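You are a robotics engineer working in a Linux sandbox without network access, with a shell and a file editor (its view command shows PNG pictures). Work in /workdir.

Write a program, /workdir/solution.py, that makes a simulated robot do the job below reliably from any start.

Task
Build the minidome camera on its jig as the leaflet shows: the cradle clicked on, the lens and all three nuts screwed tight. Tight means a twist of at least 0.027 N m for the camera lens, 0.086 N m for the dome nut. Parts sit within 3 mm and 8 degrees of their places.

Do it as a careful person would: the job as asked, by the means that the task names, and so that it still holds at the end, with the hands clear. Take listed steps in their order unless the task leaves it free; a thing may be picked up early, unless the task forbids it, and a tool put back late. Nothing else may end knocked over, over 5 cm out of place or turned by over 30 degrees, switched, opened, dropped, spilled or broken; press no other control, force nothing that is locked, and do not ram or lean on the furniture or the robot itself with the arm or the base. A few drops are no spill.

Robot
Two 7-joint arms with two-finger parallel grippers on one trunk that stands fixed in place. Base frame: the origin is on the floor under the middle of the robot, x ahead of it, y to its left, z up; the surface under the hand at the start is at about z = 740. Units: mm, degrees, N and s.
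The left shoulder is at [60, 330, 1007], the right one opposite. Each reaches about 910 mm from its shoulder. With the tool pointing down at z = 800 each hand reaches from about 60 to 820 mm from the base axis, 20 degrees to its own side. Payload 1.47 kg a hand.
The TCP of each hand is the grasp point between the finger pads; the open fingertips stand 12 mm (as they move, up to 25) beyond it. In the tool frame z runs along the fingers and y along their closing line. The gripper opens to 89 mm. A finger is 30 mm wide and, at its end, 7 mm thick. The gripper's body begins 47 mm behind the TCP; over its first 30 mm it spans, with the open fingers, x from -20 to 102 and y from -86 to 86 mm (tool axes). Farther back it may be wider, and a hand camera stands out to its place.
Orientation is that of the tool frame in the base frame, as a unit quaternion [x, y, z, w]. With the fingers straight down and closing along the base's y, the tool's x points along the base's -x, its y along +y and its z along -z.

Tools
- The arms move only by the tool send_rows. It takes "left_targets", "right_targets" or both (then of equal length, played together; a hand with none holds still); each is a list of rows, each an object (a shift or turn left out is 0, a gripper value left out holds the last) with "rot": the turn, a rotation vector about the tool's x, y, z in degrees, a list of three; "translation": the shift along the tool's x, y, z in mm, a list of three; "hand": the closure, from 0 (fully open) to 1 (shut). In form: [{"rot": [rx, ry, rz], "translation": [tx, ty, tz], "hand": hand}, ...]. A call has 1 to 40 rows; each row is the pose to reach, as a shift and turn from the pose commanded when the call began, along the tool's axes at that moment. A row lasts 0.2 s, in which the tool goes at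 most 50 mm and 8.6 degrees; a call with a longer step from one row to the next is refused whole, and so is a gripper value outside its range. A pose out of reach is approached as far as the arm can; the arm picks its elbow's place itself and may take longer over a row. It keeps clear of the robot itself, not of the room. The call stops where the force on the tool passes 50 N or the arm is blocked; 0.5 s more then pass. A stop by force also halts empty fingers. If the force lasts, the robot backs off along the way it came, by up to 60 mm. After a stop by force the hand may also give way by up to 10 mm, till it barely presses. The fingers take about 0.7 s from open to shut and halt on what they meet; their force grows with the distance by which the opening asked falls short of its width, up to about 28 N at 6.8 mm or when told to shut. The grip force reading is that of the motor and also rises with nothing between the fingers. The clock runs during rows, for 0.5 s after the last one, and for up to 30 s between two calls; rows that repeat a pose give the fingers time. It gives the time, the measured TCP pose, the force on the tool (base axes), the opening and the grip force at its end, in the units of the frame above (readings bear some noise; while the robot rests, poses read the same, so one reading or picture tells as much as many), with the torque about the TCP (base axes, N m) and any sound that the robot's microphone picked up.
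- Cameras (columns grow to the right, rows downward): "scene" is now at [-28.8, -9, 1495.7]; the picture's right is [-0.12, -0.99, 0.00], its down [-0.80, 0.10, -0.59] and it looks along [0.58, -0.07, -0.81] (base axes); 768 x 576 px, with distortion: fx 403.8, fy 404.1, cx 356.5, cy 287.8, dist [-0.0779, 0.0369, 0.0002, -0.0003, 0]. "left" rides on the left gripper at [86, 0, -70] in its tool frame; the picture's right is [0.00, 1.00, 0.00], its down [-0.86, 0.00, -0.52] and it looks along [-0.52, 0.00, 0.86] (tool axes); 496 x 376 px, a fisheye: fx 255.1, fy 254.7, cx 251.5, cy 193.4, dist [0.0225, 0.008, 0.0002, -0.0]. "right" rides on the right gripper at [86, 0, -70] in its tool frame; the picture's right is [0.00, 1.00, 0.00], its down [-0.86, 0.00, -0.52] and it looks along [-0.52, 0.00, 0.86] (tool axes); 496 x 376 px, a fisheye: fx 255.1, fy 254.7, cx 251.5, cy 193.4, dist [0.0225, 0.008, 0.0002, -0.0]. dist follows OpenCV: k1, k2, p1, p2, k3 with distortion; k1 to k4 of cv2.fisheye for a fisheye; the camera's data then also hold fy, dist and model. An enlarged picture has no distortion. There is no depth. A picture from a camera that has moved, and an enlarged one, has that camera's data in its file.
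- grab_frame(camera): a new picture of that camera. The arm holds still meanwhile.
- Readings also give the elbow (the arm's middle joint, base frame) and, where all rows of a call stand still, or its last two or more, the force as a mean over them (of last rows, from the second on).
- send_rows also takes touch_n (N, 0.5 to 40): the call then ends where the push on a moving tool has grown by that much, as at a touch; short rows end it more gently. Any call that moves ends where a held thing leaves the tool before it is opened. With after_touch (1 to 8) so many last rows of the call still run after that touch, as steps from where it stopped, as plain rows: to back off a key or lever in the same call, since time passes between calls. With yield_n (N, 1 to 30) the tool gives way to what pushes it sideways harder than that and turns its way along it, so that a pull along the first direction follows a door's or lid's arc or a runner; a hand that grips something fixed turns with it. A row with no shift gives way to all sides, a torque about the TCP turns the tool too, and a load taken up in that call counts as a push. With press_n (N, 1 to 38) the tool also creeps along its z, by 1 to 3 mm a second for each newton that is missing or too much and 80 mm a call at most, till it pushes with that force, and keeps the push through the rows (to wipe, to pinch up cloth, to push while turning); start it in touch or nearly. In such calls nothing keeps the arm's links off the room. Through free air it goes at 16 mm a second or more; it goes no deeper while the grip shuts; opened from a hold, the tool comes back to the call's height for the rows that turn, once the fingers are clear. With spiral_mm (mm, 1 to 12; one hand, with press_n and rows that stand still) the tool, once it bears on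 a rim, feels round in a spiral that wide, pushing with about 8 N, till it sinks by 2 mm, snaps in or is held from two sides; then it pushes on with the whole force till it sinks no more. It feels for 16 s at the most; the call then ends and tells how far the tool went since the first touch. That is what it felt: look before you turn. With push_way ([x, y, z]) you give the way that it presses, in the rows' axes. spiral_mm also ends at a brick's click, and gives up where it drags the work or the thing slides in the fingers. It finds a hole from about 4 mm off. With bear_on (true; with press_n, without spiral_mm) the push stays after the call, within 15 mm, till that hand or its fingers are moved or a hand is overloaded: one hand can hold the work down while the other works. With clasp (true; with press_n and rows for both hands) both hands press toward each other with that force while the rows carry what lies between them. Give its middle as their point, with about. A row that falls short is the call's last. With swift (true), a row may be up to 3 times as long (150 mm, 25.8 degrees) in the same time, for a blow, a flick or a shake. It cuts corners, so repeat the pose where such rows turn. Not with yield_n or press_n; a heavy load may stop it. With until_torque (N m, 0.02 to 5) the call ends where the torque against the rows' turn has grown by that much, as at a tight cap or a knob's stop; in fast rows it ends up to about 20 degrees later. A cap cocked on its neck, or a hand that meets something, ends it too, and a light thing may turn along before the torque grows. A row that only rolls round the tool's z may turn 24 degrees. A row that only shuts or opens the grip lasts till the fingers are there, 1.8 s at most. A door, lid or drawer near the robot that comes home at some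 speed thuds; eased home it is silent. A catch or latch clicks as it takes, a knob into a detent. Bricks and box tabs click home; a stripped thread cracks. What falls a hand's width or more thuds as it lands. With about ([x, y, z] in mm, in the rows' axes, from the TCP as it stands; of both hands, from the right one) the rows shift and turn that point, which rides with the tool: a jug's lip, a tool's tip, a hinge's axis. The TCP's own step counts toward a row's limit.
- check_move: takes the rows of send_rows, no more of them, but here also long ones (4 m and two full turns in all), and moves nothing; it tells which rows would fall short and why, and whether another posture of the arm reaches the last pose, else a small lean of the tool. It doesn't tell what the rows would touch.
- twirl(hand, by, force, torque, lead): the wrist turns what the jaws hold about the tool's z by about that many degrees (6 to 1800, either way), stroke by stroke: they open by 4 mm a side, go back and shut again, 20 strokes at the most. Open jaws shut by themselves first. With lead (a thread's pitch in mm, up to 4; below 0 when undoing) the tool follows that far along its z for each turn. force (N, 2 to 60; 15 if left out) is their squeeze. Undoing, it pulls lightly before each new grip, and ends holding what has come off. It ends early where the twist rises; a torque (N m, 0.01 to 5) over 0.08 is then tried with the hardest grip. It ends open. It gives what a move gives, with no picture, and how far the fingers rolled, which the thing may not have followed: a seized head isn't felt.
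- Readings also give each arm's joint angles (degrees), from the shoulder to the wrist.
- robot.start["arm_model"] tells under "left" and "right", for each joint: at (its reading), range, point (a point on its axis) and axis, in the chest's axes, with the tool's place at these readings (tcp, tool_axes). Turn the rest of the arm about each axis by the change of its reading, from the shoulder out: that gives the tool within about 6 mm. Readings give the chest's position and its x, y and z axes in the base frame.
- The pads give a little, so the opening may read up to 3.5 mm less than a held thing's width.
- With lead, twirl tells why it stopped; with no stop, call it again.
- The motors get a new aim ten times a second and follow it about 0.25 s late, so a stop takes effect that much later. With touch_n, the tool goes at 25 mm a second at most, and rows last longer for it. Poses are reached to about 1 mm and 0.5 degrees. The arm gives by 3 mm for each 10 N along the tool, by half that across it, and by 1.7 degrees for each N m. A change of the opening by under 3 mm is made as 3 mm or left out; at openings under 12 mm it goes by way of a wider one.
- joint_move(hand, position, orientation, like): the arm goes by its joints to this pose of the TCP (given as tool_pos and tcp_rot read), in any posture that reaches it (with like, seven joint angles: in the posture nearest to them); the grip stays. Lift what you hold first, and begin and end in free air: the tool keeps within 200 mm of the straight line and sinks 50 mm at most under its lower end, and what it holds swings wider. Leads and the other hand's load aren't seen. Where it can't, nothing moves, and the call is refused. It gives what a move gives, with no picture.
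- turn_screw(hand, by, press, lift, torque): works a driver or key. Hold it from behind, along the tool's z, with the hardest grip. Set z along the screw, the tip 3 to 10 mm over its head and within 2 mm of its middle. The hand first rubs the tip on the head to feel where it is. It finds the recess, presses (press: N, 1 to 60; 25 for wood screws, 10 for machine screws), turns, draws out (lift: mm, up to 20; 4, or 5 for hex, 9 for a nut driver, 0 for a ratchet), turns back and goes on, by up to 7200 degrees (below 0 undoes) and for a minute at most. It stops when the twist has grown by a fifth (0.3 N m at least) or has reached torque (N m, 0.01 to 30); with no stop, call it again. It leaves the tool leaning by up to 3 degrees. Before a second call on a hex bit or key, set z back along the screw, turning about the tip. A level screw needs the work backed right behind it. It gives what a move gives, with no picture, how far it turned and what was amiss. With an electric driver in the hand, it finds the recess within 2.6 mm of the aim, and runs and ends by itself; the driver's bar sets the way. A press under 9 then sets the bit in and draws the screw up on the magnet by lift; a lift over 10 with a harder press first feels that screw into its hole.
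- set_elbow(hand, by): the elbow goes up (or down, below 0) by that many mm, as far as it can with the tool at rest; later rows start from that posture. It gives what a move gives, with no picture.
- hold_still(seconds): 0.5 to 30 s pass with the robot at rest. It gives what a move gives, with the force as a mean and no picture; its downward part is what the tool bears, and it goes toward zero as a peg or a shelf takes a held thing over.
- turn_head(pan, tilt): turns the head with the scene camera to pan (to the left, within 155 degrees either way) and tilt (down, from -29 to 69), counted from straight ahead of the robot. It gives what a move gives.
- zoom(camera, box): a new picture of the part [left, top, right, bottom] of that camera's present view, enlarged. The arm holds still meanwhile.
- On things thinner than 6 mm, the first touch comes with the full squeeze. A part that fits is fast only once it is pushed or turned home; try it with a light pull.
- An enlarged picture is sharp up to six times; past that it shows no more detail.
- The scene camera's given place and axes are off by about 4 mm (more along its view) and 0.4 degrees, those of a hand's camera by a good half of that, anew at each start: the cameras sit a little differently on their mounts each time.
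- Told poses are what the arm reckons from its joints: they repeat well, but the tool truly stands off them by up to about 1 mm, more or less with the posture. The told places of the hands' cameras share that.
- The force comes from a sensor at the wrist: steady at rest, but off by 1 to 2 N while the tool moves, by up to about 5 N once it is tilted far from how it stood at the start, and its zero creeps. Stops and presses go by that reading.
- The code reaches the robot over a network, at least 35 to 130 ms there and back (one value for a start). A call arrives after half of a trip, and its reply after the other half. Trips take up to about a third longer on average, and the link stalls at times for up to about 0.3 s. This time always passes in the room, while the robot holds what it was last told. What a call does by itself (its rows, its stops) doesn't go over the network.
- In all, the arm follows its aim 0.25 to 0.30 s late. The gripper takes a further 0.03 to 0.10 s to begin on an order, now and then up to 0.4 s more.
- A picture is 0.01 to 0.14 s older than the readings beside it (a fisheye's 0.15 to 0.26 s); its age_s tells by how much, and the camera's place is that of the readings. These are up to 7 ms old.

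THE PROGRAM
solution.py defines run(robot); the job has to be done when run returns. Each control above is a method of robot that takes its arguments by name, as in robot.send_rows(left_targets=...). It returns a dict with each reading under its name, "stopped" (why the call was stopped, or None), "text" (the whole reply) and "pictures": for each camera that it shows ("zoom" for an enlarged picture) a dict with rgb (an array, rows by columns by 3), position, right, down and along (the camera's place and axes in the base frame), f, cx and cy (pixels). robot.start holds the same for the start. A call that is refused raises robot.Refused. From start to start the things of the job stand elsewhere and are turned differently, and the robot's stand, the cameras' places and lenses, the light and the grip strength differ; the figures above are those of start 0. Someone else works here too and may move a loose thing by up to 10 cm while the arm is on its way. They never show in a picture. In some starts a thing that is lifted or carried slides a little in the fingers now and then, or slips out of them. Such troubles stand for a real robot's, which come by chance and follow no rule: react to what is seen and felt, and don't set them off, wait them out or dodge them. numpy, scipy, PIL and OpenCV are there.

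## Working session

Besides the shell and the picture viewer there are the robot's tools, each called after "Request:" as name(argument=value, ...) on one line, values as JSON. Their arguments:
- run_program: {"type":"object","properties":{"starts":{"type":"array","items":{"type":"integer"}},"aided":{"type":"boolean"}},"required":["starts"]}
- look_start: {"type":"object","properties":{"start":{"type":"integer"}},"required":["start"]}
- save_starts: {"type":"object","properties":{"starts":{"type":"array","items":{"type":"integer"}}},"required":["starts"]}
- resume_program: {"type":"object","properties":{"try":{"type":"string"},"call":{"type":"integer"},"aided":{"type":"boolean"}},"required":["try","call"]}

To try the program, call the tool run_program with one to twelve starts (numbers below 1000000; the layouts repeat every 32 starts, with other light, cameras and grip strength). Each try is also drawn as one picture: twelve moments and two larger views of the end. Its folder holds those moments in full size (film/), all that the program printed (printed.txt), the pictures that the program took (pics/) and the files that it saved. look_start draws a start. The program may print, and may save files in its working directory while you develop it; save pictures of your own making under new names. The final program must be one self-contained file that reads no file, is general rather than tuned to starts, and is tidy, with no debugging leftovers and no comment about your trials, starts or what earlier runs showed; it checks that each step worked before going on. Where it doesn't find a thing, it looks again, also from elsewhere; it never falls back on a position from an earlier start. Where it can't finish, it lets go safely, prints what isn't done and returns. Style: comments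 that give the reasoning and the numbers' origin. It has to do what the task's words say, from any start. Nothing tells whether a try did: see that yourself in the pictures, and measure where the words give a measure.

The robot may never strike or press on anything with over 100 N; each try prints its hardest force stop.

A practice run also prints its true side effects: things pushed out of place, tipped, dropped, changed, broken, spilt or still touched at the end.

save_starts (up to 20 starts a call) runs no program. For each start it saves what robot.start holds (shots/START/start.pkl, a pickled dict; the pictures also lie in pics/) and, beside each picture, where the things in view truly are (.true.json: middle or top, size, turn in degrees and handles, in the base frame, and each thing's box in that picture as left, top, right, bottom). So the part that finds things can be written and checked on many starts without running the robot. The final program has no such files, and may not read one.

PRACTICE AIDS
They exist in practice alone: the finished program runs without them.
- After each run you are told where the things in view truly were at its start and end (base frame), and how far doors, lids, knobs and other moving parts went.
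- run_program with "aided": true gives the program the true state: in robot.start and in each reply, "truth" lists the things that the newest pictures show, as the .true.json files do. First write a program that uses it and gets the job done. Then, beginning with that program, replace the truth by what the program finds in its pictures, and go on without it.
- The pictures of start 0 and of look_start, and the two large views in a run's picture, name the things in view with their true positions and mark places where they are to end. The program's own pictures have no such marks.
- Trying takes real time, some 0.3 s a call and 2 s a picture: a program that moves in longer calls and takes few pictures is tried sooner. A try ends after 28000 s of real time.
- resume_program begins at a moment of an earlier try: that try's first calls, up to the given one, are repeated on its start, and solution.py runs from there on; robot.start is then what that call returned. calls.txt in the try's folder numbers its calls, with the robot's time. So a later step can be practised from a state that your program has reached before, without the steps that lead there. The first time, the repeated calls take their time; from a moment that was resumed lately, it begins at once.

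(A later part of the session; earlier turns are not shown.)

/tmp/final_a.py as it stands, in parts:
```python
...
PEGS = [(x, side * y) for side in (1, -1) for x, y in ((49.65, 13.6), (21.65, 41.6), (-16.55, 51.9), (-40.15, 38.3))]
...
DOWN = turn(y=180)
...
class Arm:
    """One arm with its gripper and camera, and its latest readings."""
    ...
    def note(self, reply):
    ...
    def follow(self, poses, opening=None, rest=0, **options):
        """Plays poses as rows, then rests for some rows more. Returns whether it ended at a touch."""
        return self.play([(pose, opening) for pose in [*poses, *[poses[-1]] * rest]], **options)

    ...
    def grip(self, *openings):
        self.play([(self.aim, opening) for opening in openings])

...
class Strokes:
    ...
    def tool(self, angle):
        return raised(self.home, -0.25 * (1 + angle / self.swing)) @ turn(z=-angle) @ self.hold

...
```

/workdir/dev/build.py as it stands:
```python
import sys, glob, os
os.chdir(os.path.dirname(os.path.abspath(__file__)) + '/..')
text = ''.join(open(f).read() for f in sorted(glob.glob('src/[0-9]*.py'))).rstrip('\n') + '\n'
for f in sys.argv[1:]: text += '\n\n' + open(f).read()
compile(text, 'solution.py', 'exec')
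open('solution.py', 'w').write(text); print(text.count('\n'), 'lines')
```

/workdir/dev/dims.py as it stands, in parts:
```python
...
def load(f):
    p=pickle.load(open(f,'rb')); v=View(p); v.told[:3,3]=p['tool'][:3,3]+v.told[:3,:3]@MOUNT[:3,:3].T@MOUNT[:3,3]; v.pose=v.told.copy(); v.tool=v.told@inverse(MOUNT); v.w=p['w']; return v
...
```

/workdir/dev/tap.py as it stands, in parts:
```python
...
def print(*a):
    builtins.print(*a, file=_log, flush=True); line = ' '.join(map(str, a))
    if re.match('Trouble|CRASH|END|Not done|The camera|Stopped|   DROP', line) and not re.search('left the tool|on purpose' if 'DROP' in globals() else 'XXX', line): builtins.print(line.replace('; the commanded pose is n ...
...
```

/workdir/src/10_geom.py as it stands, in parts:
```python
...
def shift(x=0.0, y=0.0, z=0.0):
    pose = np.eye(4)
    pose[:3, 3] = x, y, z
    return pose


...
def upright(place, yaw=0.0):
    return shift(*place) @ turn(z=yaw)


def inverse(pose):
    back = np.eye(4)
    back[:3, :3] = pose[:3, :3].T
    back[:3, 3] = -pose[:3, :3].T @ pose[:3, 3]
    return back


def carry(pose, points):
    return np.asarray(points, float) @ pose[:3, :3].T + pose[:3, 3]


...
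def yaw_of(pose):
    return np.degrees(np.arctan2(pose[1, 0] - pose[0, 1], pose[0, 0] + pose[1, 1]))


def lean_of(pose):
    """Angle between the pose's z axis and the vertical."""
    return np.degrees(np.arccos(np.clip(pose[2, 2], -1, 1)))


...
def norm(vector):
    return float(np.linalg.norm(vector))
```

View /workdir/pics/a.png

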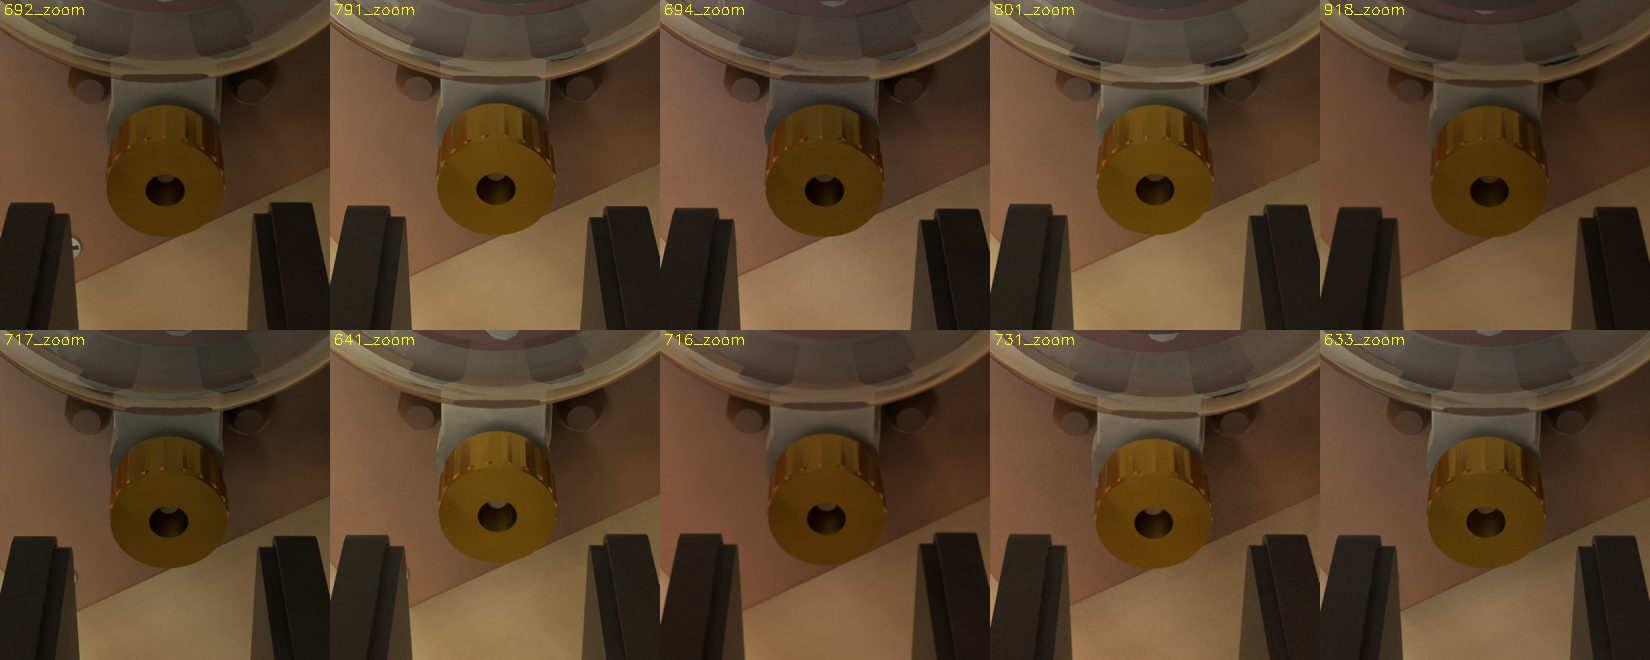

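Request:
run_program(starts=[26,27,28,29,30,31])

```text
start 26: the program ran to its end; ended at 1089 s after 597 calls; force stops 1, the hardest at 50 N; side effects: none; picture: runs/053_start26/film.png
truly, at the start (base frame, mm): dome base middle [566.0, 200.0, 756.0], turned -172.0 degrees; blue sealing ring middle [748.0, 151.0, 754.0], turned -90.0 degrees; camera board middle [607.0, 11.0, 757.0], turned 138.0 degrees; sensor block middle [413.0, -37.0, 750.0], turned 0.0 degrees; infrared ring middle [765.0, -136.0, 744.0], turned -108.0 degrees; lens hood middle [504.0, -12.0, 745.0], turned 81.0 degrees; dome cover middle [635.0, -280.0, 768.0], turned 120.0 degrees; sensor cradle middle [563.0, 335.0, 749.0], turned -98.0 degrees; camera lens middle [525.0, -129.0, 749.0], turned 65.0 degrees; dome nut middle [364.0, -92.0, 747.0], turned 105.0 degrees; dome nut middle [538.0, -387.0, 747.0], turned -102.0 degrees; dome nut middle [785.0, -212.0, 747.0], turned -90.0 degrees; yellow network plug middle [661.0, 426.0, 746.0], turned -90.0 degrees
truly, at the end (base frame, mm): dome base middle [566.0, 200.0, 756.0], turned -172.0 degrees; blue sealing ring middle [748.0, 151.0, 754.0], turned -90.0 degrees; camera board middle [603.0, 13.0, 757.0], turned 142.0 degrees; sensor block middle [413.0, -37.0, 750.0], turned 0.0 degrees; infrared ring middle [765.0, -136.0, 744.0], turned -108.0 degrees; lens hood middle [504.0, -12.0, 745.0], turned 81.0 degrees; dome cover middle [635.0, -280.0, 768.0], turned 120.0 degrees; sensor cradle middle [563.0, 335.0, 749.0], turned -98.0 degrees; camera lens middle [525.0, -129.0, 749.0], turned 65.0 degrees; dome nut middle [364.0, -92.0, 747.0], turned 105.0 degrees; dome nut middle [538.0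, -387.0, 747.0], turned -102.0 degrees; dome nut middle [785.0, -212.0, 747.0], turned -90.0 degrees
Trouble: stopped in row 3 (left hand): the force on the tool passed its limit at 50 N (the readings are from after the stop); the commanded pose is now the measured one
Trouble: no way to take the camera board
Trouble: stopped in row 4 (left hand): the held thing left the tool; the commanded pose is now the measured one
Trouble: the fingers, at 0.0 mm, do not hold the camera board
Trouble: the fingers, at 0.0 mm, do not hold the camera board
Trouble: the fingers, at 0.0 mm, do not hold the camera board
Trouble: the fingers, at 0.0 mm, do not hold the camera board
Trouble: stopped in row 3 (left hand): the held thing left the tool; the commanded pose is now the measured one
Trouble: stopped in row 5 (left hand): the held thing left the tool; the commanded pose is now the measured one
Trouble: the fingers, at 0.0 mm, do not hold the camera board
Trouble: the fingers, at 0.0 mm, do not hold the camera board
Trouble: stopped in row 4 (left hand): the held thing left the tool; the commanded pose is now the measured one
Trouble: the fingers, at 0.0 mm, do not hold the camera board
Trouble: the fingers, at 0.0 mm, do not hold the camera board
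Trouble: the fingers, at 0.0 mm, do not hold the camera board
Trouble: stopped in row 3 (left hand): the held thing left the tool; the commanded pose is now the measured one
Stopped: no further way to try
Not done: the dome base, the sealing ring, the camera board, the sensor cradle, the sensor block, the camera lens, the infrared ring, the lens hood, the dome cover, the dome nut, the dome nut, the dome nut, tightening the nuts

start 27: the program ran to its end; ended at 1008 s after 599 calls; force stops 0; side effects: none; picture: runs/053_start27/film.png
truly, at the start (base frame, mm): dome base middle [410.0, 77.0, 756.0], turned -10.0 degrees; blue sealing ring middle [748.0, 151.0, 754.0], turned -90.0 degrees; camera board middle [592.0, 208.0, 746.0], turned 150.0 degrees; sensor block middle [512.0, -139.0, 750.0], turned -27.0 degrees; infrared ring middle [536.0, -361.0, 744.0], turned -72.0 degrees; lens hood middle [690.0, -354.0, 745.0], turned 42.0 degrees; dome cover middle [707.0, -242.0, 768.0], turned 119.0 degrees; sensor cradle middle [527.0, 57.0, 749.0], turned 25.0 degrees; camera lens middle [421.0, -22.0, 749.0], turned -157.0 degrees; dome nut middle [580.0, -235.0, 747.0], turned -47.0 degrees; dome nut middle [880.0, -312.0, 747.0], turned -166.0 degrees; dome nut middle [522.0, -423.0, 747.0], turned -95.0 degrees
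truly, at the end (base frame, mm): dome base middle [650.0, -39.0, 768.0], turned -91.0 degrees; blue sealing ring middle [647.0, -40.0, 766.0], turned -90.0 degrees; camera board middle [648.0, -39.0, 770.0], turned -92.0 degrees; sensor block middle [648.0, -39.0, 788.0], turned -93.0 degrees; infrared ring middle [648.0, -39.0, 797.0], turned -30.0 degrees; lens hood middle [647.0, -39.0, 807.0], turned 73.0 degrees; dome cover middle [643.0, -47.0, 795.0], turned 149.0 degrees; sensor cradle middle [648.0, -39.0, 776.0], turned -2.0 degrees; camera lens middle [648.0, -39.0, 803.0], turned -175.0 degrees; dome nut middle [620.0, -85.0, 781.0], turned -71.0 degrees; dome nut middle [702.0, -40.0, 781.0], turned 54.0 degrees; dome nut middle [622.0, 8.0, 781.0], turned -79.0 degrees
The camera is built. N m: camera lens 0.169, dome nut 0.183, dome nut 0.188, dome nut 0.146

start 28: the program ran to its end; ended at 1497 s after 911 calls; force stops 0; side effects: none; picture: runs/053_start28/film.png
truly, at the start (base frame, mm): dome base middle [531.0, 65.0, 756.0], turned 41.0 degrees; blue sealing ring middle [798.0, 151.0, 754.0], turned -90.0 degrees; camera board middle [665.0, 183.0, 746.0], turned 168.0 degrees; sensor block middle [537.0, 281.0, 750.0], turned -22.0 degrees; infrared ring middle [638.0, -410.0, 744.0], turned 159.0 degrees; lens hood middle [510.0, -276.0, 745.0], turned -13.0 degrees; dome cover middle [726.0, -224.0, 768.0], turned 34.0 degrees; sensor cradle middle [598.0, 286.0, 749.0], turned -90.0 degrees; camera lens middle [591.0, -440.0, 749.0], turned -9.0 degrees; dome nut middle [608.0, -329.0, 747.0], turned -51.0 degrees; dome nut middle [566.0, -388.0, 747.0], turned -13.0 degrees; dome nut middle [492.0, -166.0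, 747.0], turned 18.0 degrees
truly, at the end (base frame, mm): dome base middle [701.0, -39.0, 768.0], turned -90.0 degrees; blue sealing ring middle [699.0, -38.0, 766.0], turned -176.0 degrees; camera board middle [699.0, -39.0, 770.0], turned -91.0 degrees; sensor block middle [699.0, -39.0, 788.0], turned -1.0 degrees; infrared ring middle [699.0, -39.0, 797.0], turned 150.0 degrees; lens hood middle [698.0, -39.0, 807.0], turned 0.0 degrees; dome cover middle [693.0, -29.0, 795.0], turned 30.0 degrees; sensor cradle middle [699.0, -39.0, 776.0], turned -91.0 degrees; camera lens middle [699.0, -39.0, 803.0], turned -132.0 degrees; dome nut middle [753.0, -40.0, 781.0], turned 169.0 degrees; dome nut middle [672.0, 8.0, 781.0], turned -105.0 degrees; dome nut middle [671.0, -86.0, 781.0], turned -6.0 degrees
Trouble: the sealing ring is not in the fingers as it was taken
Trouble: row 1 steps farther than a row can; nothing moved
Trouble: stopped in row 9 (left hand): the held thing left the tool; the commanded pose is now the measured one
Trouble: the sealing ring is not in the fingers as it was taken
Trouble: row 1 steps farther than a row can; nothing moved
Trouble: stopped in row 4 (left hand): the held thing left the tool; the commanded pose is now the measured one
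Trouble: the sealing ring is not where it was
The camera is built. N m: camera lens 0.090, dome nut 0.164, dome nut 0.146, dome nut 0.148

start 29: the program ran to its end; ended at 1270 s after 843 calls; force stops 6, the hardest at 50 N; side effects: none; picture: runs/053_start29/film.png
truly, at the start (base frame, mm): dome base middle [394.0, 280.0, 756.0], turned -75.0 degrees; blue sealing ring middle [748.0, 151.0, 754.0], turned -90.0 degrees; camera board middle [671.0, -68.0, 758.0], turned 159.0 degrees; sensor block middle [567.0, 226.0, 750.0], turned -60.0 degrees; infrared ring middle [370.0, -83.0, 744.0], turned 167.0 degrees; lens hood middle [805.0, -298.0, 745.0], turned 122.0 degrees; dome cover middle [605.0, -294.0, 768.0], turned -44.0 degrees; sensor cradle middle [805.0, 269.0, 749.0], turned 134.0 degrees; camera lens middle [767.0, -399.0, 749.0], turned 18.0 degrees; dome nut middle [790.0, -200.0, 747.0], turned 36.0 degrees; dome nut middle [757.0, -437.0, 747.0], turned -36.0 degrees; dome nut middle [640.0, -416.0, 747.0], turned -37.0 degrees; yellow network plug middle [661.0, 426.0, 746.0], turned -90.0 degrees; green power plug middle [660.0, 491.0, 746.0], turned -90.0 degrees
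truly, at the end (base frame, mm): dome base middle [394.0, 280.0, 756.0], turned -75.0 degrees; blue sealing ring middle [748.0, 151.0, 754.0], turned -90.0 degrees; camera board middle [679.0, -67.0, 758.0], turned 141.0 degrees; sensor block middle [567.0, 226.0, 750.0], turned -60.0 degrees; infrared ring middle [370.0, -83.0, 744.0], turned 167.0 degrees; lens hood middle [805.0, -298.0, 745.0], turned 122.0 degrees; dome cover middle [605.0, -294.0, 768.0], turned -44.0 degrees; sensor cradle middle [805.0, 269.0, 749.0], turned 134.0 degrees; camera lens middle [767.0, -399.0, 749.0], turned 18.0 degrees; dome nut middle [790.0, -200.0, 747.0], turned 36.0 degrees; dome nut middle [757.0, -437.0, 747.0], turned -36.0 degrees; dome nut middle [640.0, -416.0, 747.0], turned -37.0 degrees
Trouble: the fingers, at 15.7 mm, have missed the camera board
Trouble: stopped in row 4 (right hand): the force on the tool passed its limit at 50 N (the readings are from after the stop); the commanded pose is now the measured one
Trouble: stopped in row 4 (right hand): the held thing left the tool; the commanded pose is now the measured one
Trouble: stopped in row 4 (right hand): the held thing left the tool; the commanded pose is now the measured one
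Trouble: stopped in row 3 (right hand): the force on the tool passed its limit at 50 N (the readings are from after the stop); the commanded pose is now the measured one
Trouble: stopped in row 4 (right hand): the held thing left the tool; the commanded pose is now the measured one
Trouble: stopped in row 4 (right hand): the force on the tool passed its limit at 50 N (the readings are from after the stop); the commanded pose is now the measured one
Trouble: stopped in row 3 (right hand): the held thing left the tool; the commanded pose is now the measured one
Trouble: stopped in row 4 (right hand): the force on the tool passed its limit at 50 N (the readings are from after the stop); the commanded pose is now the measured one
Trouble: stopped in row 4 (right hand): the held thing left the tool; the commanded pose is now the measured one
Trouble: stopped in row 5 (right hand): the held thing left the tool; the commanded pose is now the measured one
Trouble: stopped in row 4 (right hand): the force on the tool passed its limit at 50 N (the readings are from after the stop); the commanded pose is now the measured one
Trouble: stopped in row 3 (right hand): the held thing left the tool; the commanded pose is now the measured one
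Trouble: stopped in row 4 (right hand): the held thing left the tool; the commanded pose is now the measured one
Trouble: stopped in row 4 (right hand): the held thing left the tool; the commanded pose is now the measured one
Trouble: stopped in row 4 (right hand): the force on the tool passed its limit at 50 N (the readings are from after the stop); the commanded pose is now the measured one
Stopped: no further way to try
Not done: the dome base, the sealing ring, the camera board, the sensor cradle, the sensor block, the camera lens, the infrared ring, the lens hood, the dome cover, the dome nut, the dome nut, the dome nut, tightening the nuts

start 30: the program ran to its end; ended at 963 s after 567 calls; force stops 0; side effects: none; picture: runs/053_start30/film.png
truly, at the start (base frame, mm): dome base middle [457.0, 270.0, 756.0], turned 25.0 degrees; blue sealing ring middle [748.0, 101.0, 754.0], turned -90.0 degrees; camera board middle [584.0, 77.0, 746.0], turned -23.0 degrees; sensor block middle [517.0, -96.0, 750.0], turned -109.0 degrees; infrared ring middle [614.0, -385.0, 744.0], turned 169.0 degrees; lens hood middle [769.0, -401.0, 745.0], turned 139.0 degrees; dome cover middle [651.0, -274.0, 768.0], turned -175.0 degrees; sensor cradle middle [453.0, 92.0, 749.0], turned -24.0 degrees; camera lens middle [505.0, -359.0, 749.0], turned -25.0 degrees; dome nut middle [669.0, -415.0, 747.0], turned 2.0 degrees; dome nut middle [470.0, -220.0, 747.0], turned -101.0 degrees; dome nut middle [475.0, -277.0, 747.0], turned 157.0 degrees; yellow network plug middle [662.0, 376.0, 746.0], turned -90.0 degrees
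truly, at the end (base frame, mm): dome base middle [650.0, -89.0, 768.0], turned -91.0 degrees; blue sealing ring middle [648.0, -88.0, 766.0], turned -89.0 degrees; camera board middle [648.0, -89.0, 770.0], turned -92.0 degrees; sensor block middle [648.0, -89.0, 788.0], turned -93.0 degrees; infrared ring middle [648.0, -89.0, 797.0], turned -151.0 degrees; lens hood middle [648.0, -88.0, 807.0], turned 165.0 degrees; dome cover middle [643.0, -97.0, 795.0], turned 149.0 degrees; sensor cradle middle [648.0, -89.0, 776.0], turned -92.0 degrees; camera lens middle [648.0, -89.0, 803.0], turned 2.0 degrees; dome nut middle [702.0, -90.0, 781.0], turned -140.0 degrees; dome nut middle [622.0, -42.0, 781.0], turned 117.0 degrees; dome nut middle [620.0, -135.0, 781.0], turned 131.0 degrees
The camera is built. N m: camera lens 0.150, dome nut 0.183, dome nut 0.138, dome nut 0.140

start 31: the program ran to its end; ended at 1016 s after 592 calls; force stops 0; side effects: none; picture: runs/053_start31/film.png
truly, at the start (base frame, mm): dome base middle [502.0, 118.0, 756.0], turned -113.0 degrees; blue sealing ring middle [748.0, 151.0, 754.0], turned -90.0 degrees; camera board middle [463.0, 321.0, 746.0], turned 88.0 degrees; sensor block middle [779.0, 305.0, 750.0], turned -112.0 degrees; infrared ring middle [450.0, -20.0, 744.0], turned 16.0 degrees; lens hood middle [483.0, -102.0, 745.0], turned -127.0 degrees; dome cover middle [694.0, -280.0, 768.0], turned 164.0 degrees; sensor cradle middle [616.0, 247.0, 749.0], turned 23.0 degrees; camera lens middle [456.0, -294.0, 749.0], turned 134.0 degrees; dome nut middle [482.0, -161.0, 747.0], turned -152.0 degrees; dome nut middle [759.0, -114.0, 747.0], turned -132.0 degrees; dome nut middle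 [722.0, -385.0, 747.0], turned 25.0 degrees
truly, at the end (base frame, mm): dome base middle [650.0, -39.0, 768.0], turned -90.0 degrees; blue sealing ring middle [647.0, -39.0, 766.0], turned -89.0 degrees; camera board middle [647.0, -39.0, 770.0], turned -91.0 degrees; sensor block middle [647.0, -39.0, 788.0], turned -92.0 degrees; infrared ring middle [647.0, -39.0, 797.0], turned 2.0 degrees; lens hood middle [647.0, -39.0, 807.0], turned -127.0 degrees; dome cover middle [642.0, -47.0, 795.0], turned 150.0 degrees; sensor cradle middle [647.0, -39.0, 776.0], turned -1.0 degrees; camera lens middle [647.0, -39.0, 803.0], turned 161.0 degrees; dome nut middle [621.0, 8.0, 781.0], turned 66.0 degrees; dome nut middle [620.0, -86.0, 781.0], turned 173.0 degrees; dome nut middle [702.0, -39.0, 781.0], turned -78.0 degrees
The camera is built. N m: camera lens 0.170, dome nut 0.146, dome nut 0.166, dome nut 0.138
```

```bash
cd /workdir; for s in 26 29; do sed -n 33,62p runs/053_start$s/calls.txt | awk '{printf "%s:%s:%s ", $1,$2,substr($4,1,4)}'; echo; ls runs/053_start$s/pics/*_zoom.png | sort -V | sed -n 12,40p | xargs -n1 basename | tr '\n' ' '; echo; done; python3 dev/mos.py pics/a.png 4 s=420 $(ls runs/053_start26/pics/*_zoom.png | sort -V | sed -n '10p;13p;14p;15p') $(ls runs/053_start29/pics/*_zoom.png | sort -V | sed -n '10p;13p;14p;15p'); sed -n '/^def carrying/,/^def /p;/^def errand/,/^def /p;/^def makeshifts/,/^def /p;/^def pinches/,/^def /p;/^def grasps/,/^def /p;/^def pinch(/,/^def /p' src/70_plan.py
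```

```text
33:52.5:send 34:54.1:join 35:55.1:send 36:55.1:zoom 37:56.8:join 38:57.6:send 39:57.6:zoom 40:59.4:send 41:59.5:zoom 42:90.2:send 43:91.6:send 44:92.6:send 45:93.8:send 46:95.0:send 47:98.2:send 48:99.7:send 49:101.3:send 50:102.9:send 51:104.5:send 52:105.6:send 53:106.5:send 54:107.5:send 55:110.3:join 56:111.3:turn 57:111.4:grab 58:111.5:zoom 59:111.5:zoom 60:111.6:zoom 61:111.7:zoom 62:111.8:zoom 
033_zoom.png 043_zoom.png 046_zoom.png 049_zoom.png 070_zoom.png 071_zoom.png 072_zoom.png 073_zoom.png 074_zoom.png 075_zoom.png 076_zoom.png 077_zoom.png 081_zoom.png 082_zoom.png 088_zoom.png 089_zoom.png 090_zoom.png 091_zoom.png 092_zoom.png 093_zoom.png 094_zoom.png 095_zoom.png 099_zoom.png 100_zoom.png 103_zoom.png 106_zoom.png 145_zoom.png 146_zoom.png 147_zoom.png 
33:55.1:send 34:56.3:send 35:57.5:send 36:60.3:join 37:62.8:join 38:63.8:send 39:63.9:zoom 40:65.8:send 41:65.9:zoom 42:67.2:send 43:68.6:send 44:69.6:send 45:70.8:send 46:81.7:send 47:82.7:send 48:83.7:send 49:86.0:join 50:87.1:turn 51:87.2:grab 52:87.3:zoom 53:87.4:zoom 54:87.5:zoom 55:87.6:zoom 56:87.9:zoom 57:88.0:zoom 58:88.1:zoom 59:88.2:zoom 60:98.3:join 61:99.7:send 62:99.8:zoom 
035_zoom.png 047_zoom.png 049_zoom.png 063_zoom.png 064_zoom.png 065_zoom.png 066_zoom.png 067_zoom.png 068_zoom.png 069_zoom.png 070_zoom.png 074_zoom.png 075_zoom.png 079_zoom.png 081_zoom.png 151_zoom.png 152_zoom.png 153_zoom.png 154_zoom.png 155_zoom.png 156_zoom.png 157_zoom.png 158_zoom.png 162_zoom.png 163_zoom.png 166_zoom.png 170_zoom.png 172_zoom.png 235_zoom.png 
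def pinch(width, tip, way, tilt, across=0.0):
    """The tool's pose with the fingertips at the height tip. A tilt is about the closing line, so the pads stay flat.

    The pad's lower corner has a radius of 4.3 mm and lies 11.7 mm off the middle; the more the hand tilts,
    the more that corner does the holding.
    """
    corner = 11.7 * np.clip(tilt / 25, -1, 1)
    height = tip + 4.3 + (11.7 - abs(corner)) * abs(np.sin(np.radians(tilt)))
    return upright((0, 0, height), way) @ DOWN @ turn(y=tilt) @ shift(corner, across, 4.3 - tip_depth(width))


def grasps(kind, tilt):
def grasps(kind, tilt):
    """The tool's poses, in the part's frame, in which the fingers can hold it."""
    return [shift(kind.aside) @ pinch(kind.width, kind.tip, way, tilt, across)
            for way in kind.ways for across in kind.across]


def pinches(kind, tip, ways, tilt):
def pinches(kind, tip, ways, tilt):
    """Poses good enough to get a part out of a tight spot: where the hand leans little, its pads' low end will do."""
    ends = [0] + [end for end in (8, -8) if abs(tilt) < 10 and end * tilt <= 0]
    return [shift(*polar(end, way)) @ pinch(kind.width, tip, way, tilt) for end in ends for way in ways]


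def makeshifts(kind, tilt):
def makeshifts(kind, tilt):
    """Such poses for an upright part, a little higher up than its proper ones."""
    if kind in (BASE, SEAL):
        return []
    return pinches(kind, kind.tip + 1.7, SIDES if kind is BOARD else kind.ways, tilt)


def footings(thing):
def carrying(space, thing, hold, end):
    """Poses of a held part on its way to end: straight up, across as low as is safe, and straight down.

    Carried low, a part that slips has little way to fall; at 25 mm it still clears any small part on the bench.
    """
    kind = thing.kind
    rim = [(*polar(kind.radius - 6, angle), 6, 6) for angle in range(0, 360, 30)]
    hand = placed(np.vstack([finger_balls(kind.span(hold)), HAND_BALLS]), hold)
    balls = np.vstack([(0, 0, 6, 6), (0, 0, kind.height - 2, 6), rim, hand])

    def at(pose, height):
        return raised(pose, height - pose[2, 3])

    def safe(pose):
        return next((height for height in TABLE + np.arange(25, 125, 8)
                     if space.room(placed(balls, at(pose, height))).min() > 12), TABLE + 125)

    stations = [thing.pose, *between(thing.pose, end, mm=36)]
    legs = [max(safe(pose) for pose in [first, *between(first, second, mm=12)])
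            for first, second in zip(stations, stations[1:])]
    heights = np.maximum([thing.pose[2, 3] + 20, *legs], [*legs, end[2, 3]])
    way = between(thing.pose, at(thing.pose, heights[0]), mm=25)
    for station, height in zip(stations[1:], heights[1:]):
        way += between(way[-1], at(station, height), mm=48, degrees=8.3)
    return way + between(way[-1], end, mm=25)


def errand(space, thing, hold, goal, hover):
def errand(space, thing, hold, goal, hover):
    """The tool's poses from where it takes a part to where it lets go of it."""
    way = [thing.pose, *carrying(space, thing, hold, raised(goal, hover)), goal]
    if thing.kind.thread:
        way.append(goal @ turn(z=-FIRST_TURN))
    return [pose @ hold for pose in way]


def best_plan(arm, space, thing, holds, goals, hover, whim, suits=lambda tool: True):
```

View /workdir/pics/a.png

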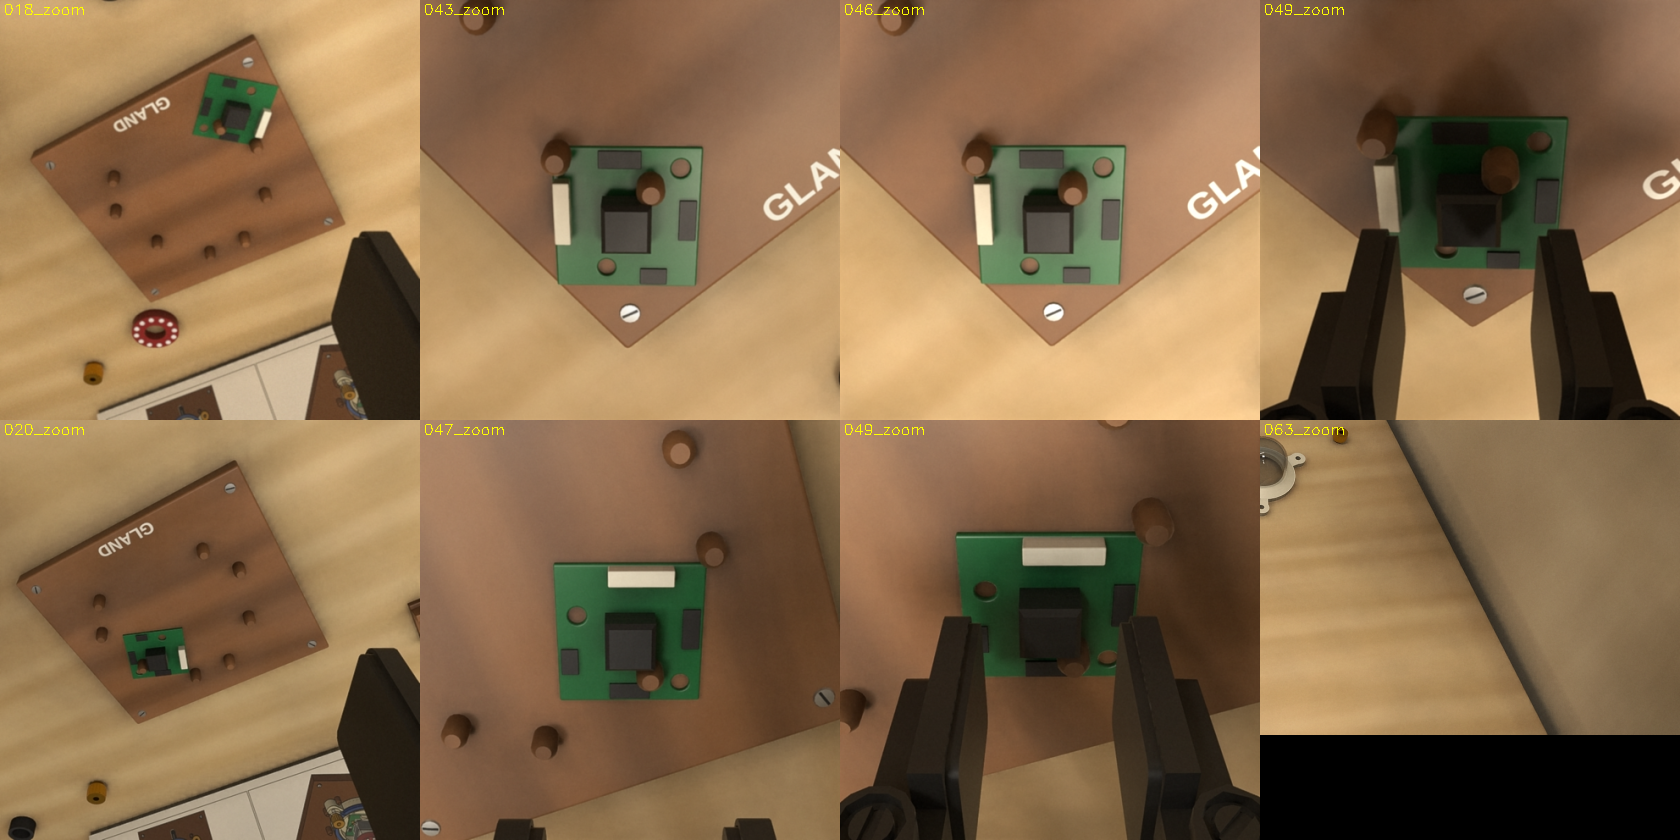

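```bash
cd /workdir; sed -n '/== mount base/,/== mount ring/p' runs/050_start69/log.txt | cut -c1-130 | sed -n '8,34p'; cat > /tmp/t_peg.py <<'E'
__file__='/workdir/dev/lib.py'
exec(open('/workdir/dev/lib.py').read())
for n,(x,y,yaw,j) in {5:(665,-66,-120,(650.4,-88.9)),26:(607,11,138,(650.4,-38.9)),'26e':(603,13,142,(650.4,-38.9)),29:(671,-68,159,(650.4,-38.9)),'29e':(679,-67,141,(650.4,-38.9)),17:(672,32,-11,(650.4,-38.9)),19:(725,26,153,(650.4,-38.9)),20:(712,-27,24,(700.4,-38.9)),21:(656,-15,-16,(650.4,-38.9))}.items():
    P=carry(inverse(upright((x,y,0),yaw+92)),[(j[0]+a,j[1]+b,0) for a,b in PEGS])[:,:2]
    print(n,[p.round(1).tolist() for p in P if np.abs(p).max()<27])
E
python3 /tmp/t_peg.py; sed -n '/^def best_plan/,/^def best_stance/p;/^def gape/,/^$/p;/^def grips/,/^$/p' src/70_plan.py
```

```text
   39    62s r joint_move  dq 0 -> [666.4, -65.2, 886.7] F[-0.5, -0.6, -0.1] Tz0.000 w28.1/0 
   40    63s r 1 rows hand 0.68  -> [666.4, -65.3, 886.8] F[-0.1, -0.1, 0.2] Tz-0.010 w28.1/0 
      see 41 board loose ok ASKEW 5.0 [664.65 -66.35 753.96] moved [0.15 0.16 0.23 0.07] | L 0.83 z-2.7 F 0.83 z-3.2 l0.8 | 0.4s
   42    65s r 4 rows  -> [662.9, -69.4, 801.6] F[-0.2, -0.3, -0.2] Tz0.000 w28.1/0 
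      see 43 board loose ok ASKEW 4.4 [664.72 -66.16 753.76] moved [ 0.07  0.19 -0.2   0.52] | L 0.66 z-2.3 F 0.71 z-1.7 l1.1 S 0.
   44    96s r 1 rows  -> [661.8, -70.3, 796.4] F[0.1, -0.2, 0.1] Tz-0.010 w28.1/0 
   45    97s r 4 rows {'touch_n': 6} -> [662.0, -70.5, 786.4] F[-0.3, -0.2, 0.0] Tz0.010 w28.1/0 
   46    98s r 1 rows hand 0.82  -> [662.0, -70.4, 786.4] F[0.0, -0.4, -0.2] Tz0.000 w15.9/0 
   47   100s r 5 rows {'touch_n': 3} -> [661.7, -71.0, 781.2] F[-0.1, 0.3, -0.3] Tz0.000 w15.9/0 
   48   101s r 3 rows hand 1.00  -> [661.8, -71.0, 781.4] F[-0.5, -0.1, 0.2] Tz0.020 w14.0/17 
   49   103s r 5 rows  -> [661.6, -71.2, 781.3] F[4.4, 3.9, -0.2] Tz-0.060 w14.0/18 
   50   105s r 5 rows  -> [661.4, -71.3, 781.3] F[7.6, 6.5, -0.1] Tz-0.070 w14.0/16 
   51   106s r 5 rows  -> [661.1, -71.6, 781.2] F[10.8, 9.4, -0.1] Tz-0.070 w14.0/17 
   52   108s r 5 rows  -> [660.5, -72.6, 781.4] F[12.4, 11.6, -0.3] Tz-0.060 w14.0/17 
   53   109s r 5 rows  -> [658.9, -74.9, 781.7] F[12.0, 11.7, -0.2] Tz-0.060 w14.0/18 
   54   111s r 5 rows  -> [656.9, -78.9, 781.2] F[8.0, 9.0, 1.9] Tz-0.040 w14.0/17 
   55   112s r 5 rows  -> [655.4, -81.4, 781.0] F[7.4, 8.7, 3.3] Tz-0.030 w14.0/18 
   56   114s r 11 rows  -> [633.4, -56.8, 808.2] F[-0.2, -0.3, -0.1] Tz0.000 w0.0/22 stopped in row 4 (right hand): the held thing
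Trouble: stopped in row 4 (right hand): the held thing left the tool; the commanded pose is now the measured one
   57   115s r 1 rows hand 0.93  -> [633.7, -57.1, 808.6] F[-0.1, -0.3, -0.3] Tz0.000 w5.9/0 
   58   116s r 2 rows  -> [633.1, -56.7, 868.8] F[-0.2, -0.3, 0.4] Tz0.000 w5.9/0 
   59   118s r joint_move  dq 1 -> [349.7, -305.7, 1180.0] F[-0.2, -0.6, -0.2] Tz-0.010 w5.9/0 
   60   119s r turn_head {'pan': -8.0, 'tilt': 50} -> [350.0, -305.4, 1179.9] F[-0.1, -0.1, -0.1] Tz0.000 w5.9/0 
   stock base(499,316) cover(681,-271) ring(748,102) board(664,-70) ir(680,-373) nut(596,-447) nut(808,-173) nut(771,-81) cradle(6
   plan right tilt 0 0.1s yaw 64 -> 124 goal [540.  60. 740.] [ 23.  41.  -0.  73.   0.  67. 139.] 
   70   134s r joint_move  dq 1 -> [661.0, -77.0, 885.1] F[-0.2, -0.3, 0.1] Tz0.000 w5.9/0 
   71   135s r 1 rows hand 0.68  -> [660.9, -77.1, 884.9] F[-0.3, -0.4, 0.1] Tz0.000 w28.1/0 
5 [[-2.6, 19.8]]
26 [[-18.8, 19.3], [6.8, 9.9]]
26e [[-18.1, 25.0], [6.7, 13.9]]
29 [[-24.1, 22.4], [11.5, 5.1]]
29e [[-24.2, 8.1], [15.0, 2.6]]
17 []
19 []
20 [[22.3, -22.1]]
21 [[21.1, -11.3]]
def gape(kind, hold):
    return min(kind.span(hold) + 2 * SPARE, FULLY_OPEN)

def grips(kind, hold):
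    """The openings by which the fingers close; coming at full speed, they would flick a light part away."""
    width = kind.span(hold)
    return (width + 3.1, width - 1.1) if kind is HOOD else (width + 2, width - 2, 0)

def best_plan(arm, space, thing, holds, goals, hover, whim, suits=lambda tool: True):
    """Tries holds, the roomiest first, with the goals that need the least turning. Returns a Plan or None.

    Of equally roomy holds, it prefers those that bring the wrist's last joint near the angle whim.
    """
    chain, ranked = arm.chain, []
    for hold in holds:
        tool = thing.pose @ hold
        slack = space.finger_slack(tool, gape(thing.kind, hold))
        if slack >= 0 and chain.may_reach(tool):
            ranked.append((abs(chain.roll(tool) - whim) / 60 - min(slack, 8), len(ranked), hold))
    for _, _, hold in sorted(ranked):
        near = [goal for goal in goals if suits(goal @ hold) and chain.may_reach(goal @ hold)]
        near.sort(key=lambda goal: abs(chain.roll(goal @ hold) - chain.roll(thing.pose @ hold))
                  + abs(chain.roll(goal @ hold) - whim) + norm(goal[:3, 3] - thing.pose[:3, 3]))
        postures = space.postures(chain, thing.pose @ hold @ shift(z=-BACK_OFF), FULLY_OPEN) if near else []
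        for goal in near[:9] if postures else []:
            way = errand(space, thing, hold, goal, hover)
            for joints in postures:
                if space.allows(chain, joints, way):
                    return Plan(arm, joints, hold, goal, hover, space.lenience)
    return None


def best_stance(arm, space, pose, holds, opening, swing, whim):
```

```bash
cd /workdir; sed -n 62,76p runs/053_start29/calls.txt | tr '\n' ';'; cat > /tmp/x_head.py <<'E'
np.set_printoptions(precision=1, suppress=True, linewidth=200)
def raw_arm(robot):
    o = robot.start if 'left_width' in robot.start else robot.hold_still(seconds=0.5)
    arm = Arm.__new__(Arm); arm.robot, arm.level, arm.load = robot, 0.0, None
    arm.side = min(('left', 'right'), key=lambda s: o[s + '_tool_pos'][2]); arm.note(o); arm.aim = arm.tool.copy()
    print(arm.side, o[arm.side + '_width'], o[arm.side + '_finger_force'], arm.tool[:3, 3], 'yaw', yaw_of(arm.tool @ DOWN), 'lean', lean_of(arm.tool @ DOWN))
    return arm
def truth(arm):
    o = arm.robot.grab_frame(camera=arm.side)
    for t in o.get('truth', []):
        if 'board' in str(t.get('name', t)):
            m = np.array(t['middle']); yaw = t.get('turn', t.get('turned', t.get('turn_deg')))
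            if yaw is None: print(t); return
            P = carry(inverse(upright((*m[:2], 0), yaw + 91)), [(650.4 + a, -38.9 + b, 0) for a, b in PEGS])[:, :2]
            print('   truth', m, yaw, [p.round(1).tolist() for p in P if np.abs(p).max() < 29]); return upright((*m[:2], 0), yaw + 91)
E
cat > /tmp/x1.py <<'E'
def run(robot):
    arm = raw_arm(robot); truth(arm); home = arm.tool.copy()
    B = upright((0, 0, 0), 229 if arm.side == 'left' else 250)[:3, :3]
    def show(w): print(w, 'd', B.T @ (arm.tool[:3, 3] - home[:3, 3]), 'F', B.T @ arm.force, 'w', arm.opening)
    def go(p, **k):
        try: arm.follow([p], rest=3, **k)
        except Trouble as t: print('T', str(t)[:70])
    for k in range(6):
        go(shift(z=2) @ arm.aim); show('up')
        if arm.tool[2, 3] - home[2, 3] > 3: break
    truth(arm)
    go(arm.tool.copy()); arm.grip(18); arm.go(home); arm.grip(12, 0); show('regrip')
    way = B @ np.array([0, -1.0, 0] if arm.side == 'left' else [-1.0, 0, 0])
    for k in range(16):
        pull = shift(*2 * way) if norm(arm.force) < 42 else shift()
        go(pull @ arm.aim); show('side')
    truth(arm)
E
python3 dev/build.py /tmp/x_head.py /tmp/x1.py
```

```text
62 99.8 s zoom;63 99.9 s zoom;64 105.8 s joint_move;65 107.2 s send_rows;66 107.3 s zoom;67 109.2 s send_rows;68 109.2 s zoom;69 110.5 s send_rows;70 111.9 s send_rows;71 112.9 s send_rows;72 114.3 s send_rows;73 115.6 s send_rows;74 121.8 s send_rows;75 123.5 s send_rows;76 125.1 s send_rows;2248 lines
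```

Request:
resume_program(try="053_start26", call=46, aided=true)

```text
start 26: the program crashed; ended at 95 s after 1 calls; force stops 0; side effects: none; picture: runs/054_start26/film.png
truly, at the start (base frame, mm): dome base middle [566.0, 200.0, 756.0], turned -172.0 degrees; blue sealing ring middle [748.0, 151.0, 754.0], turned -90.0 degrees; camera board middle [607.0, 11.0, 757.0], turned 138.0 degrees; sensor block middle [413.0, -37.0, 750.0], turned 0.0 degrees; infrared ring middle [765.0, -136.0, 744.0], turned -108.0 degrees; lens hood middle [504.0, -12.0, 745.0], turned 81.0 degrees; dome cover middle [635.0, -280.0, 768.0], turned 120.0 degrees; sensor cradle middle [563.0, 335.0, 749.0], turned -98.0 degrees; camera lens middle [525.0, -129.0, 749.0], turned 65.0 degrees; dome nut middle [364.0, -92.0, 747.0], turned 105.0 degrees; dome nut middle [538.0, -387.0, 747.0], turned -102.0 degrees; dome nut middle [785.0, -212.0, 747.0], turned -90.0 degrees; yellow network plug middle [661.0, 426.0, 746.0], turned -90.0 degrees
truly, at the end (base frame, mm): dome base middle [566.0, 200.0, 756.0], turned -172.0 degrees; blue sealing ring middle [748.0, 151.0, 754.0], turned -90.0 degrees; camera board middle [607.0, 11.0, 757.0], turned 138.0 degrees; sensor block middle [413.0, -37.0, 750.0], turned 0.0 degrees; infrared ring middle [765.0, -136.0, 744.0], turned -108.0 degrees; lens hood middle [504.0, -12.0, 745.0], turned 81.0 degrees; dome cover middle [635.0, -280.0, 768.0], turned 120.0 degrees; sensor cradle middle [563.0, 335.0, 749.0], turned -98.0 degrees; camera lens middle [525.0, -129.0, 749.0], turned 65.0 degrees; dome nut middle [364.0, -92.0, 747.0], turned 105.0 degrees; dome nut middle [538.0, -387.0, 747.0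], turned -102.0 degrees; dome nut middle [785.0, -212.0, 747.0], turned -90.0 degrees; leaflet middle [931.0, -34.0, 873.0], turned -87.0 degrees; yellow network plug middle [661.0, 426.0, 746.0], turned -90.0 degrees
left 15.7 0.1 [601.7  16.5 784.8] yaw 138.16359002704806 lean 1.0313967474949992
Traceback (most recent call last):
  File "solution.py", line 2233, in run
    arm = raw_arm(robot); truth(arm); home = arm.tool.copy()
                          ~~~~~^^^^^
  File "solution.py", line 2226, in truth
    m = np.array(t['middle']); yaw = t.get('turn', t.get('turned', t.get('turn_deg')))
                 ~^^^^^^^^^^
KeyError: 'middle'
```

```bash
cd /workdir; python3 - <<'E'
import json,glob
f=sorted(glob.glob('shots/*/pics/*scene.true.json')+glob.glob('shots/*/*scene.true.json'))[0]; d=json.load(open(f)); d=d if isinstance(d,list) else d.get('things',d)
print([t for t in d if 'board' in str(t)])
E
sed -i "s/m = np.array(t\['middle'\]); yaw = .*/m = np.array(next(v for k, v in t.items() if 'middle' in k)); yaw = next((v for k, v in t.items() if 'turn' in k or 'yaw' in k), None)/" /tmp/x_head.py
sed -i 's/arm = raw_arm(robot); truth(arm); home/arm = raw_arm(robot); arm.grip(12, 0); truth(arm); home/' /tmp/x1.py; python3 dev/build.py /tmp/x_head.py /tmp/x1.py
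```

```text
[{'name': 'camera board', 'centre': [607.0, 177.0, 746.0], 'size': [42.0, 42.0, 12.0], 'yaw': -30.0, 'tilt': 0, 'foot_top_z': [740.0, 752.0], 'box': [234, 256, 258, 274]}]
2248 lines
```

```bash
cd /workdir; sed -i "s/m = np.array(next(v for k, v in t.items() if 'middle' in k)); yaw = .*/m = np.array(t['centre']); yaw = t['yaw']/; s/print('   truth', m, yaw,/print('   truth', m, yaw, 'tilt', t['tilt'], t['foot_top_z'],/" /tmp/x_head.py; python3 dev/build.py /tmp/x_head.py /tmp/x1.py
```

```text
2248 lines
```

Request:
resume_program(try="053_start26", call=46, aided=true)

```text
start 26: the program ran to its end; ended at 133 s after 30 calls; force stops 0; side effects: none; picture: runs/055_start26/film.png
truly, at the start (base frame, mm): dome base middle [566.0, 200.0, 756.0], turned -172.0 degrees; blue sealing ring middle [748.0, 151.0, 754.0], turned -90.0 degrees; camera board middle [607.0, 11.0, 757.0], turned 138.0 degrees; sensor block middle [413.0, -37.0, 750.0], turned 0.0 degrees; infrared ring middle [765.0, -136.0, 744.0], turned -108.0 degrees; lens hood middle [504.0, -12.0, 745.0], turned 81.0 degrees; dome cover middle [635.0, -280.0, 768.0], turned 120.0 degrees; sensor cradle middle [563.0, 335.0, 749.0], turned -98.0 degrees; camera lens middle [525.0, -129.0, 749.0], turned 65.0 degrees; dome nut middle [364.0, -92.0, 747.0], turned 105.0 degrees; dome nut middle [538.0, -387.0, 747.0], turned -102.0 degrees; dome nut middle [785.0, -212.0, 747.0], turned -90.0 degrees; yellow network plug middle [661.0, 426.0, 746.0], turned -90.0 degrees
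truly, at the end (base frame, mm): dome base middle [566.0, 200.0, 756.0], turned -172.0 degrees; blue sealing ring middle [748.0, 151.0, 754.0], turned -90.0 degrees; camera board middle [606.0, 12.0, 757.0], turned 138.0 degrees; sensor block middle [413.0, -37.0, 750.0], turned 0.0 degrees; infrared ring middle [765.0, -136.0, 744.0], turned -108.0 degrees; lens hood middle [504.0, -12.0, 745.0], turned 81.0 degrees; dome cover middle [635.0, -280.0, 768.0], turned 120.0 degrees; sensor cradle middle [563.0, 335.0, 749.0], turned -98.0 degrees; camera lens middle [525.0, -129.0, 749.0], turned 65.0 degrees; dome nut middle [364.0, -92.0, 747.0], turned 105.0 degrees; dome nut middle [538.0, -387.0, 747.0], turned -102.0 degrees; dome nut middle [785.0, -212.0, 747.0], turned -90.0 degrees; leaflet middle [931.0, -34.0, 873.0], turned -87.0 degrees; yellow network plug middle [661.0, 426.0, 746.0], turned -90.0 degrees
left 15.7 0.1 [601.7  16.5 784.8] yaw 138.16359002704806 lean 1.0313967474949992
   truth [607.  11. 757.] 138.0 tilt 1 [751.0, 764.0] [[-19.1, 19.0], [6.6, 10.1]]
up d [0.  0.  0.1] F [ 0.7 -3.  -3.9] w 14.1
up d [0.  0.  0.1] F [ 1.5 -2.  -9.9] w 14.1
up d [-0.1 -0.1  0.1] F [  1.5   0.7 -14.3] w 14.1
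up d [-0.1 -0.1  0.1] F [  1.1   2.7 -17.3] w 14.1
up d [-0.1 -0.1  0.2] F [  0.8   5.  -20.7] w 14.1
T stopped in row 3 (left hand): the held thing left the tool; the comman
up d [-0.5  1.2 12.7] F [0.2 0.5 0.3] w 0.0
   truth [607.  12. 757.] 138.0 tilt 1 [751.0, 764.0] [[-18.4, 19.6], [7.4, 10.7]]
regrip d [-0.3  0.3  0.1] F [-0.1  0.   0.3] w 14.1
side d [-0.2  0.1  0. ] F [-1.   5.5  0.2] w 14.1
side d [-0.1  0.   0. ] F [-0.9  9.1  0.2] w 14.1
side d [-0.2 -0.3  0. ] F [-1.7 14.2  0. ] w 14.1
side d [-0.2 -0.6 -0.2] F [-1.8 17.4 -1.3] w 14.1
T stopped in row 4 (left hand): the held thing left the tool; the comman
side d [ 0.6 -8.1  4.1] F [-0.1  0.2  0.2] w 0.0
side d [ 0.3 -9.9  4. ] F [0.  0.4 0.2] w 0.0
side d [  0.6 -11.9   3.9] F [0.  0.1 0.1] w 0.0
side d [  0.2 -13.8   3.9] F [-0.1  0.3  0.2] w 0.0
side d [  0.3 -16.    4. ] F [0.1 0.3 0.4] w 0.0
side d [ -0.1 -17.4   3.7] F [0.1 0.3 0.2] w 0.0
side d [  0.4 -19.5   3.9] F [0.3 0.1 0.3] w 0.0
side d [  0.  -21.7   3.6] F [0.2 0.1 0. ] w 0.0
side d [  0.3 -23.7   3.7] F [0.2 0.3 0. ] w 0.0
side d [  0.  -25.3   3.7] F [0.2 0.1 0.1] w 0.0
side d [  0.4 -27.5   3.6] F [0.  0.3 0.1] w 0.0
side d [  0.1 -29.2   3.5] F [-0.   0.4  0.1] w 0.0
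   truth [606.  12. 757.] 138.0 tilt 1 [751.0, 764.0] [[-19.0, 20.4], [6.7, 11.5]]
```

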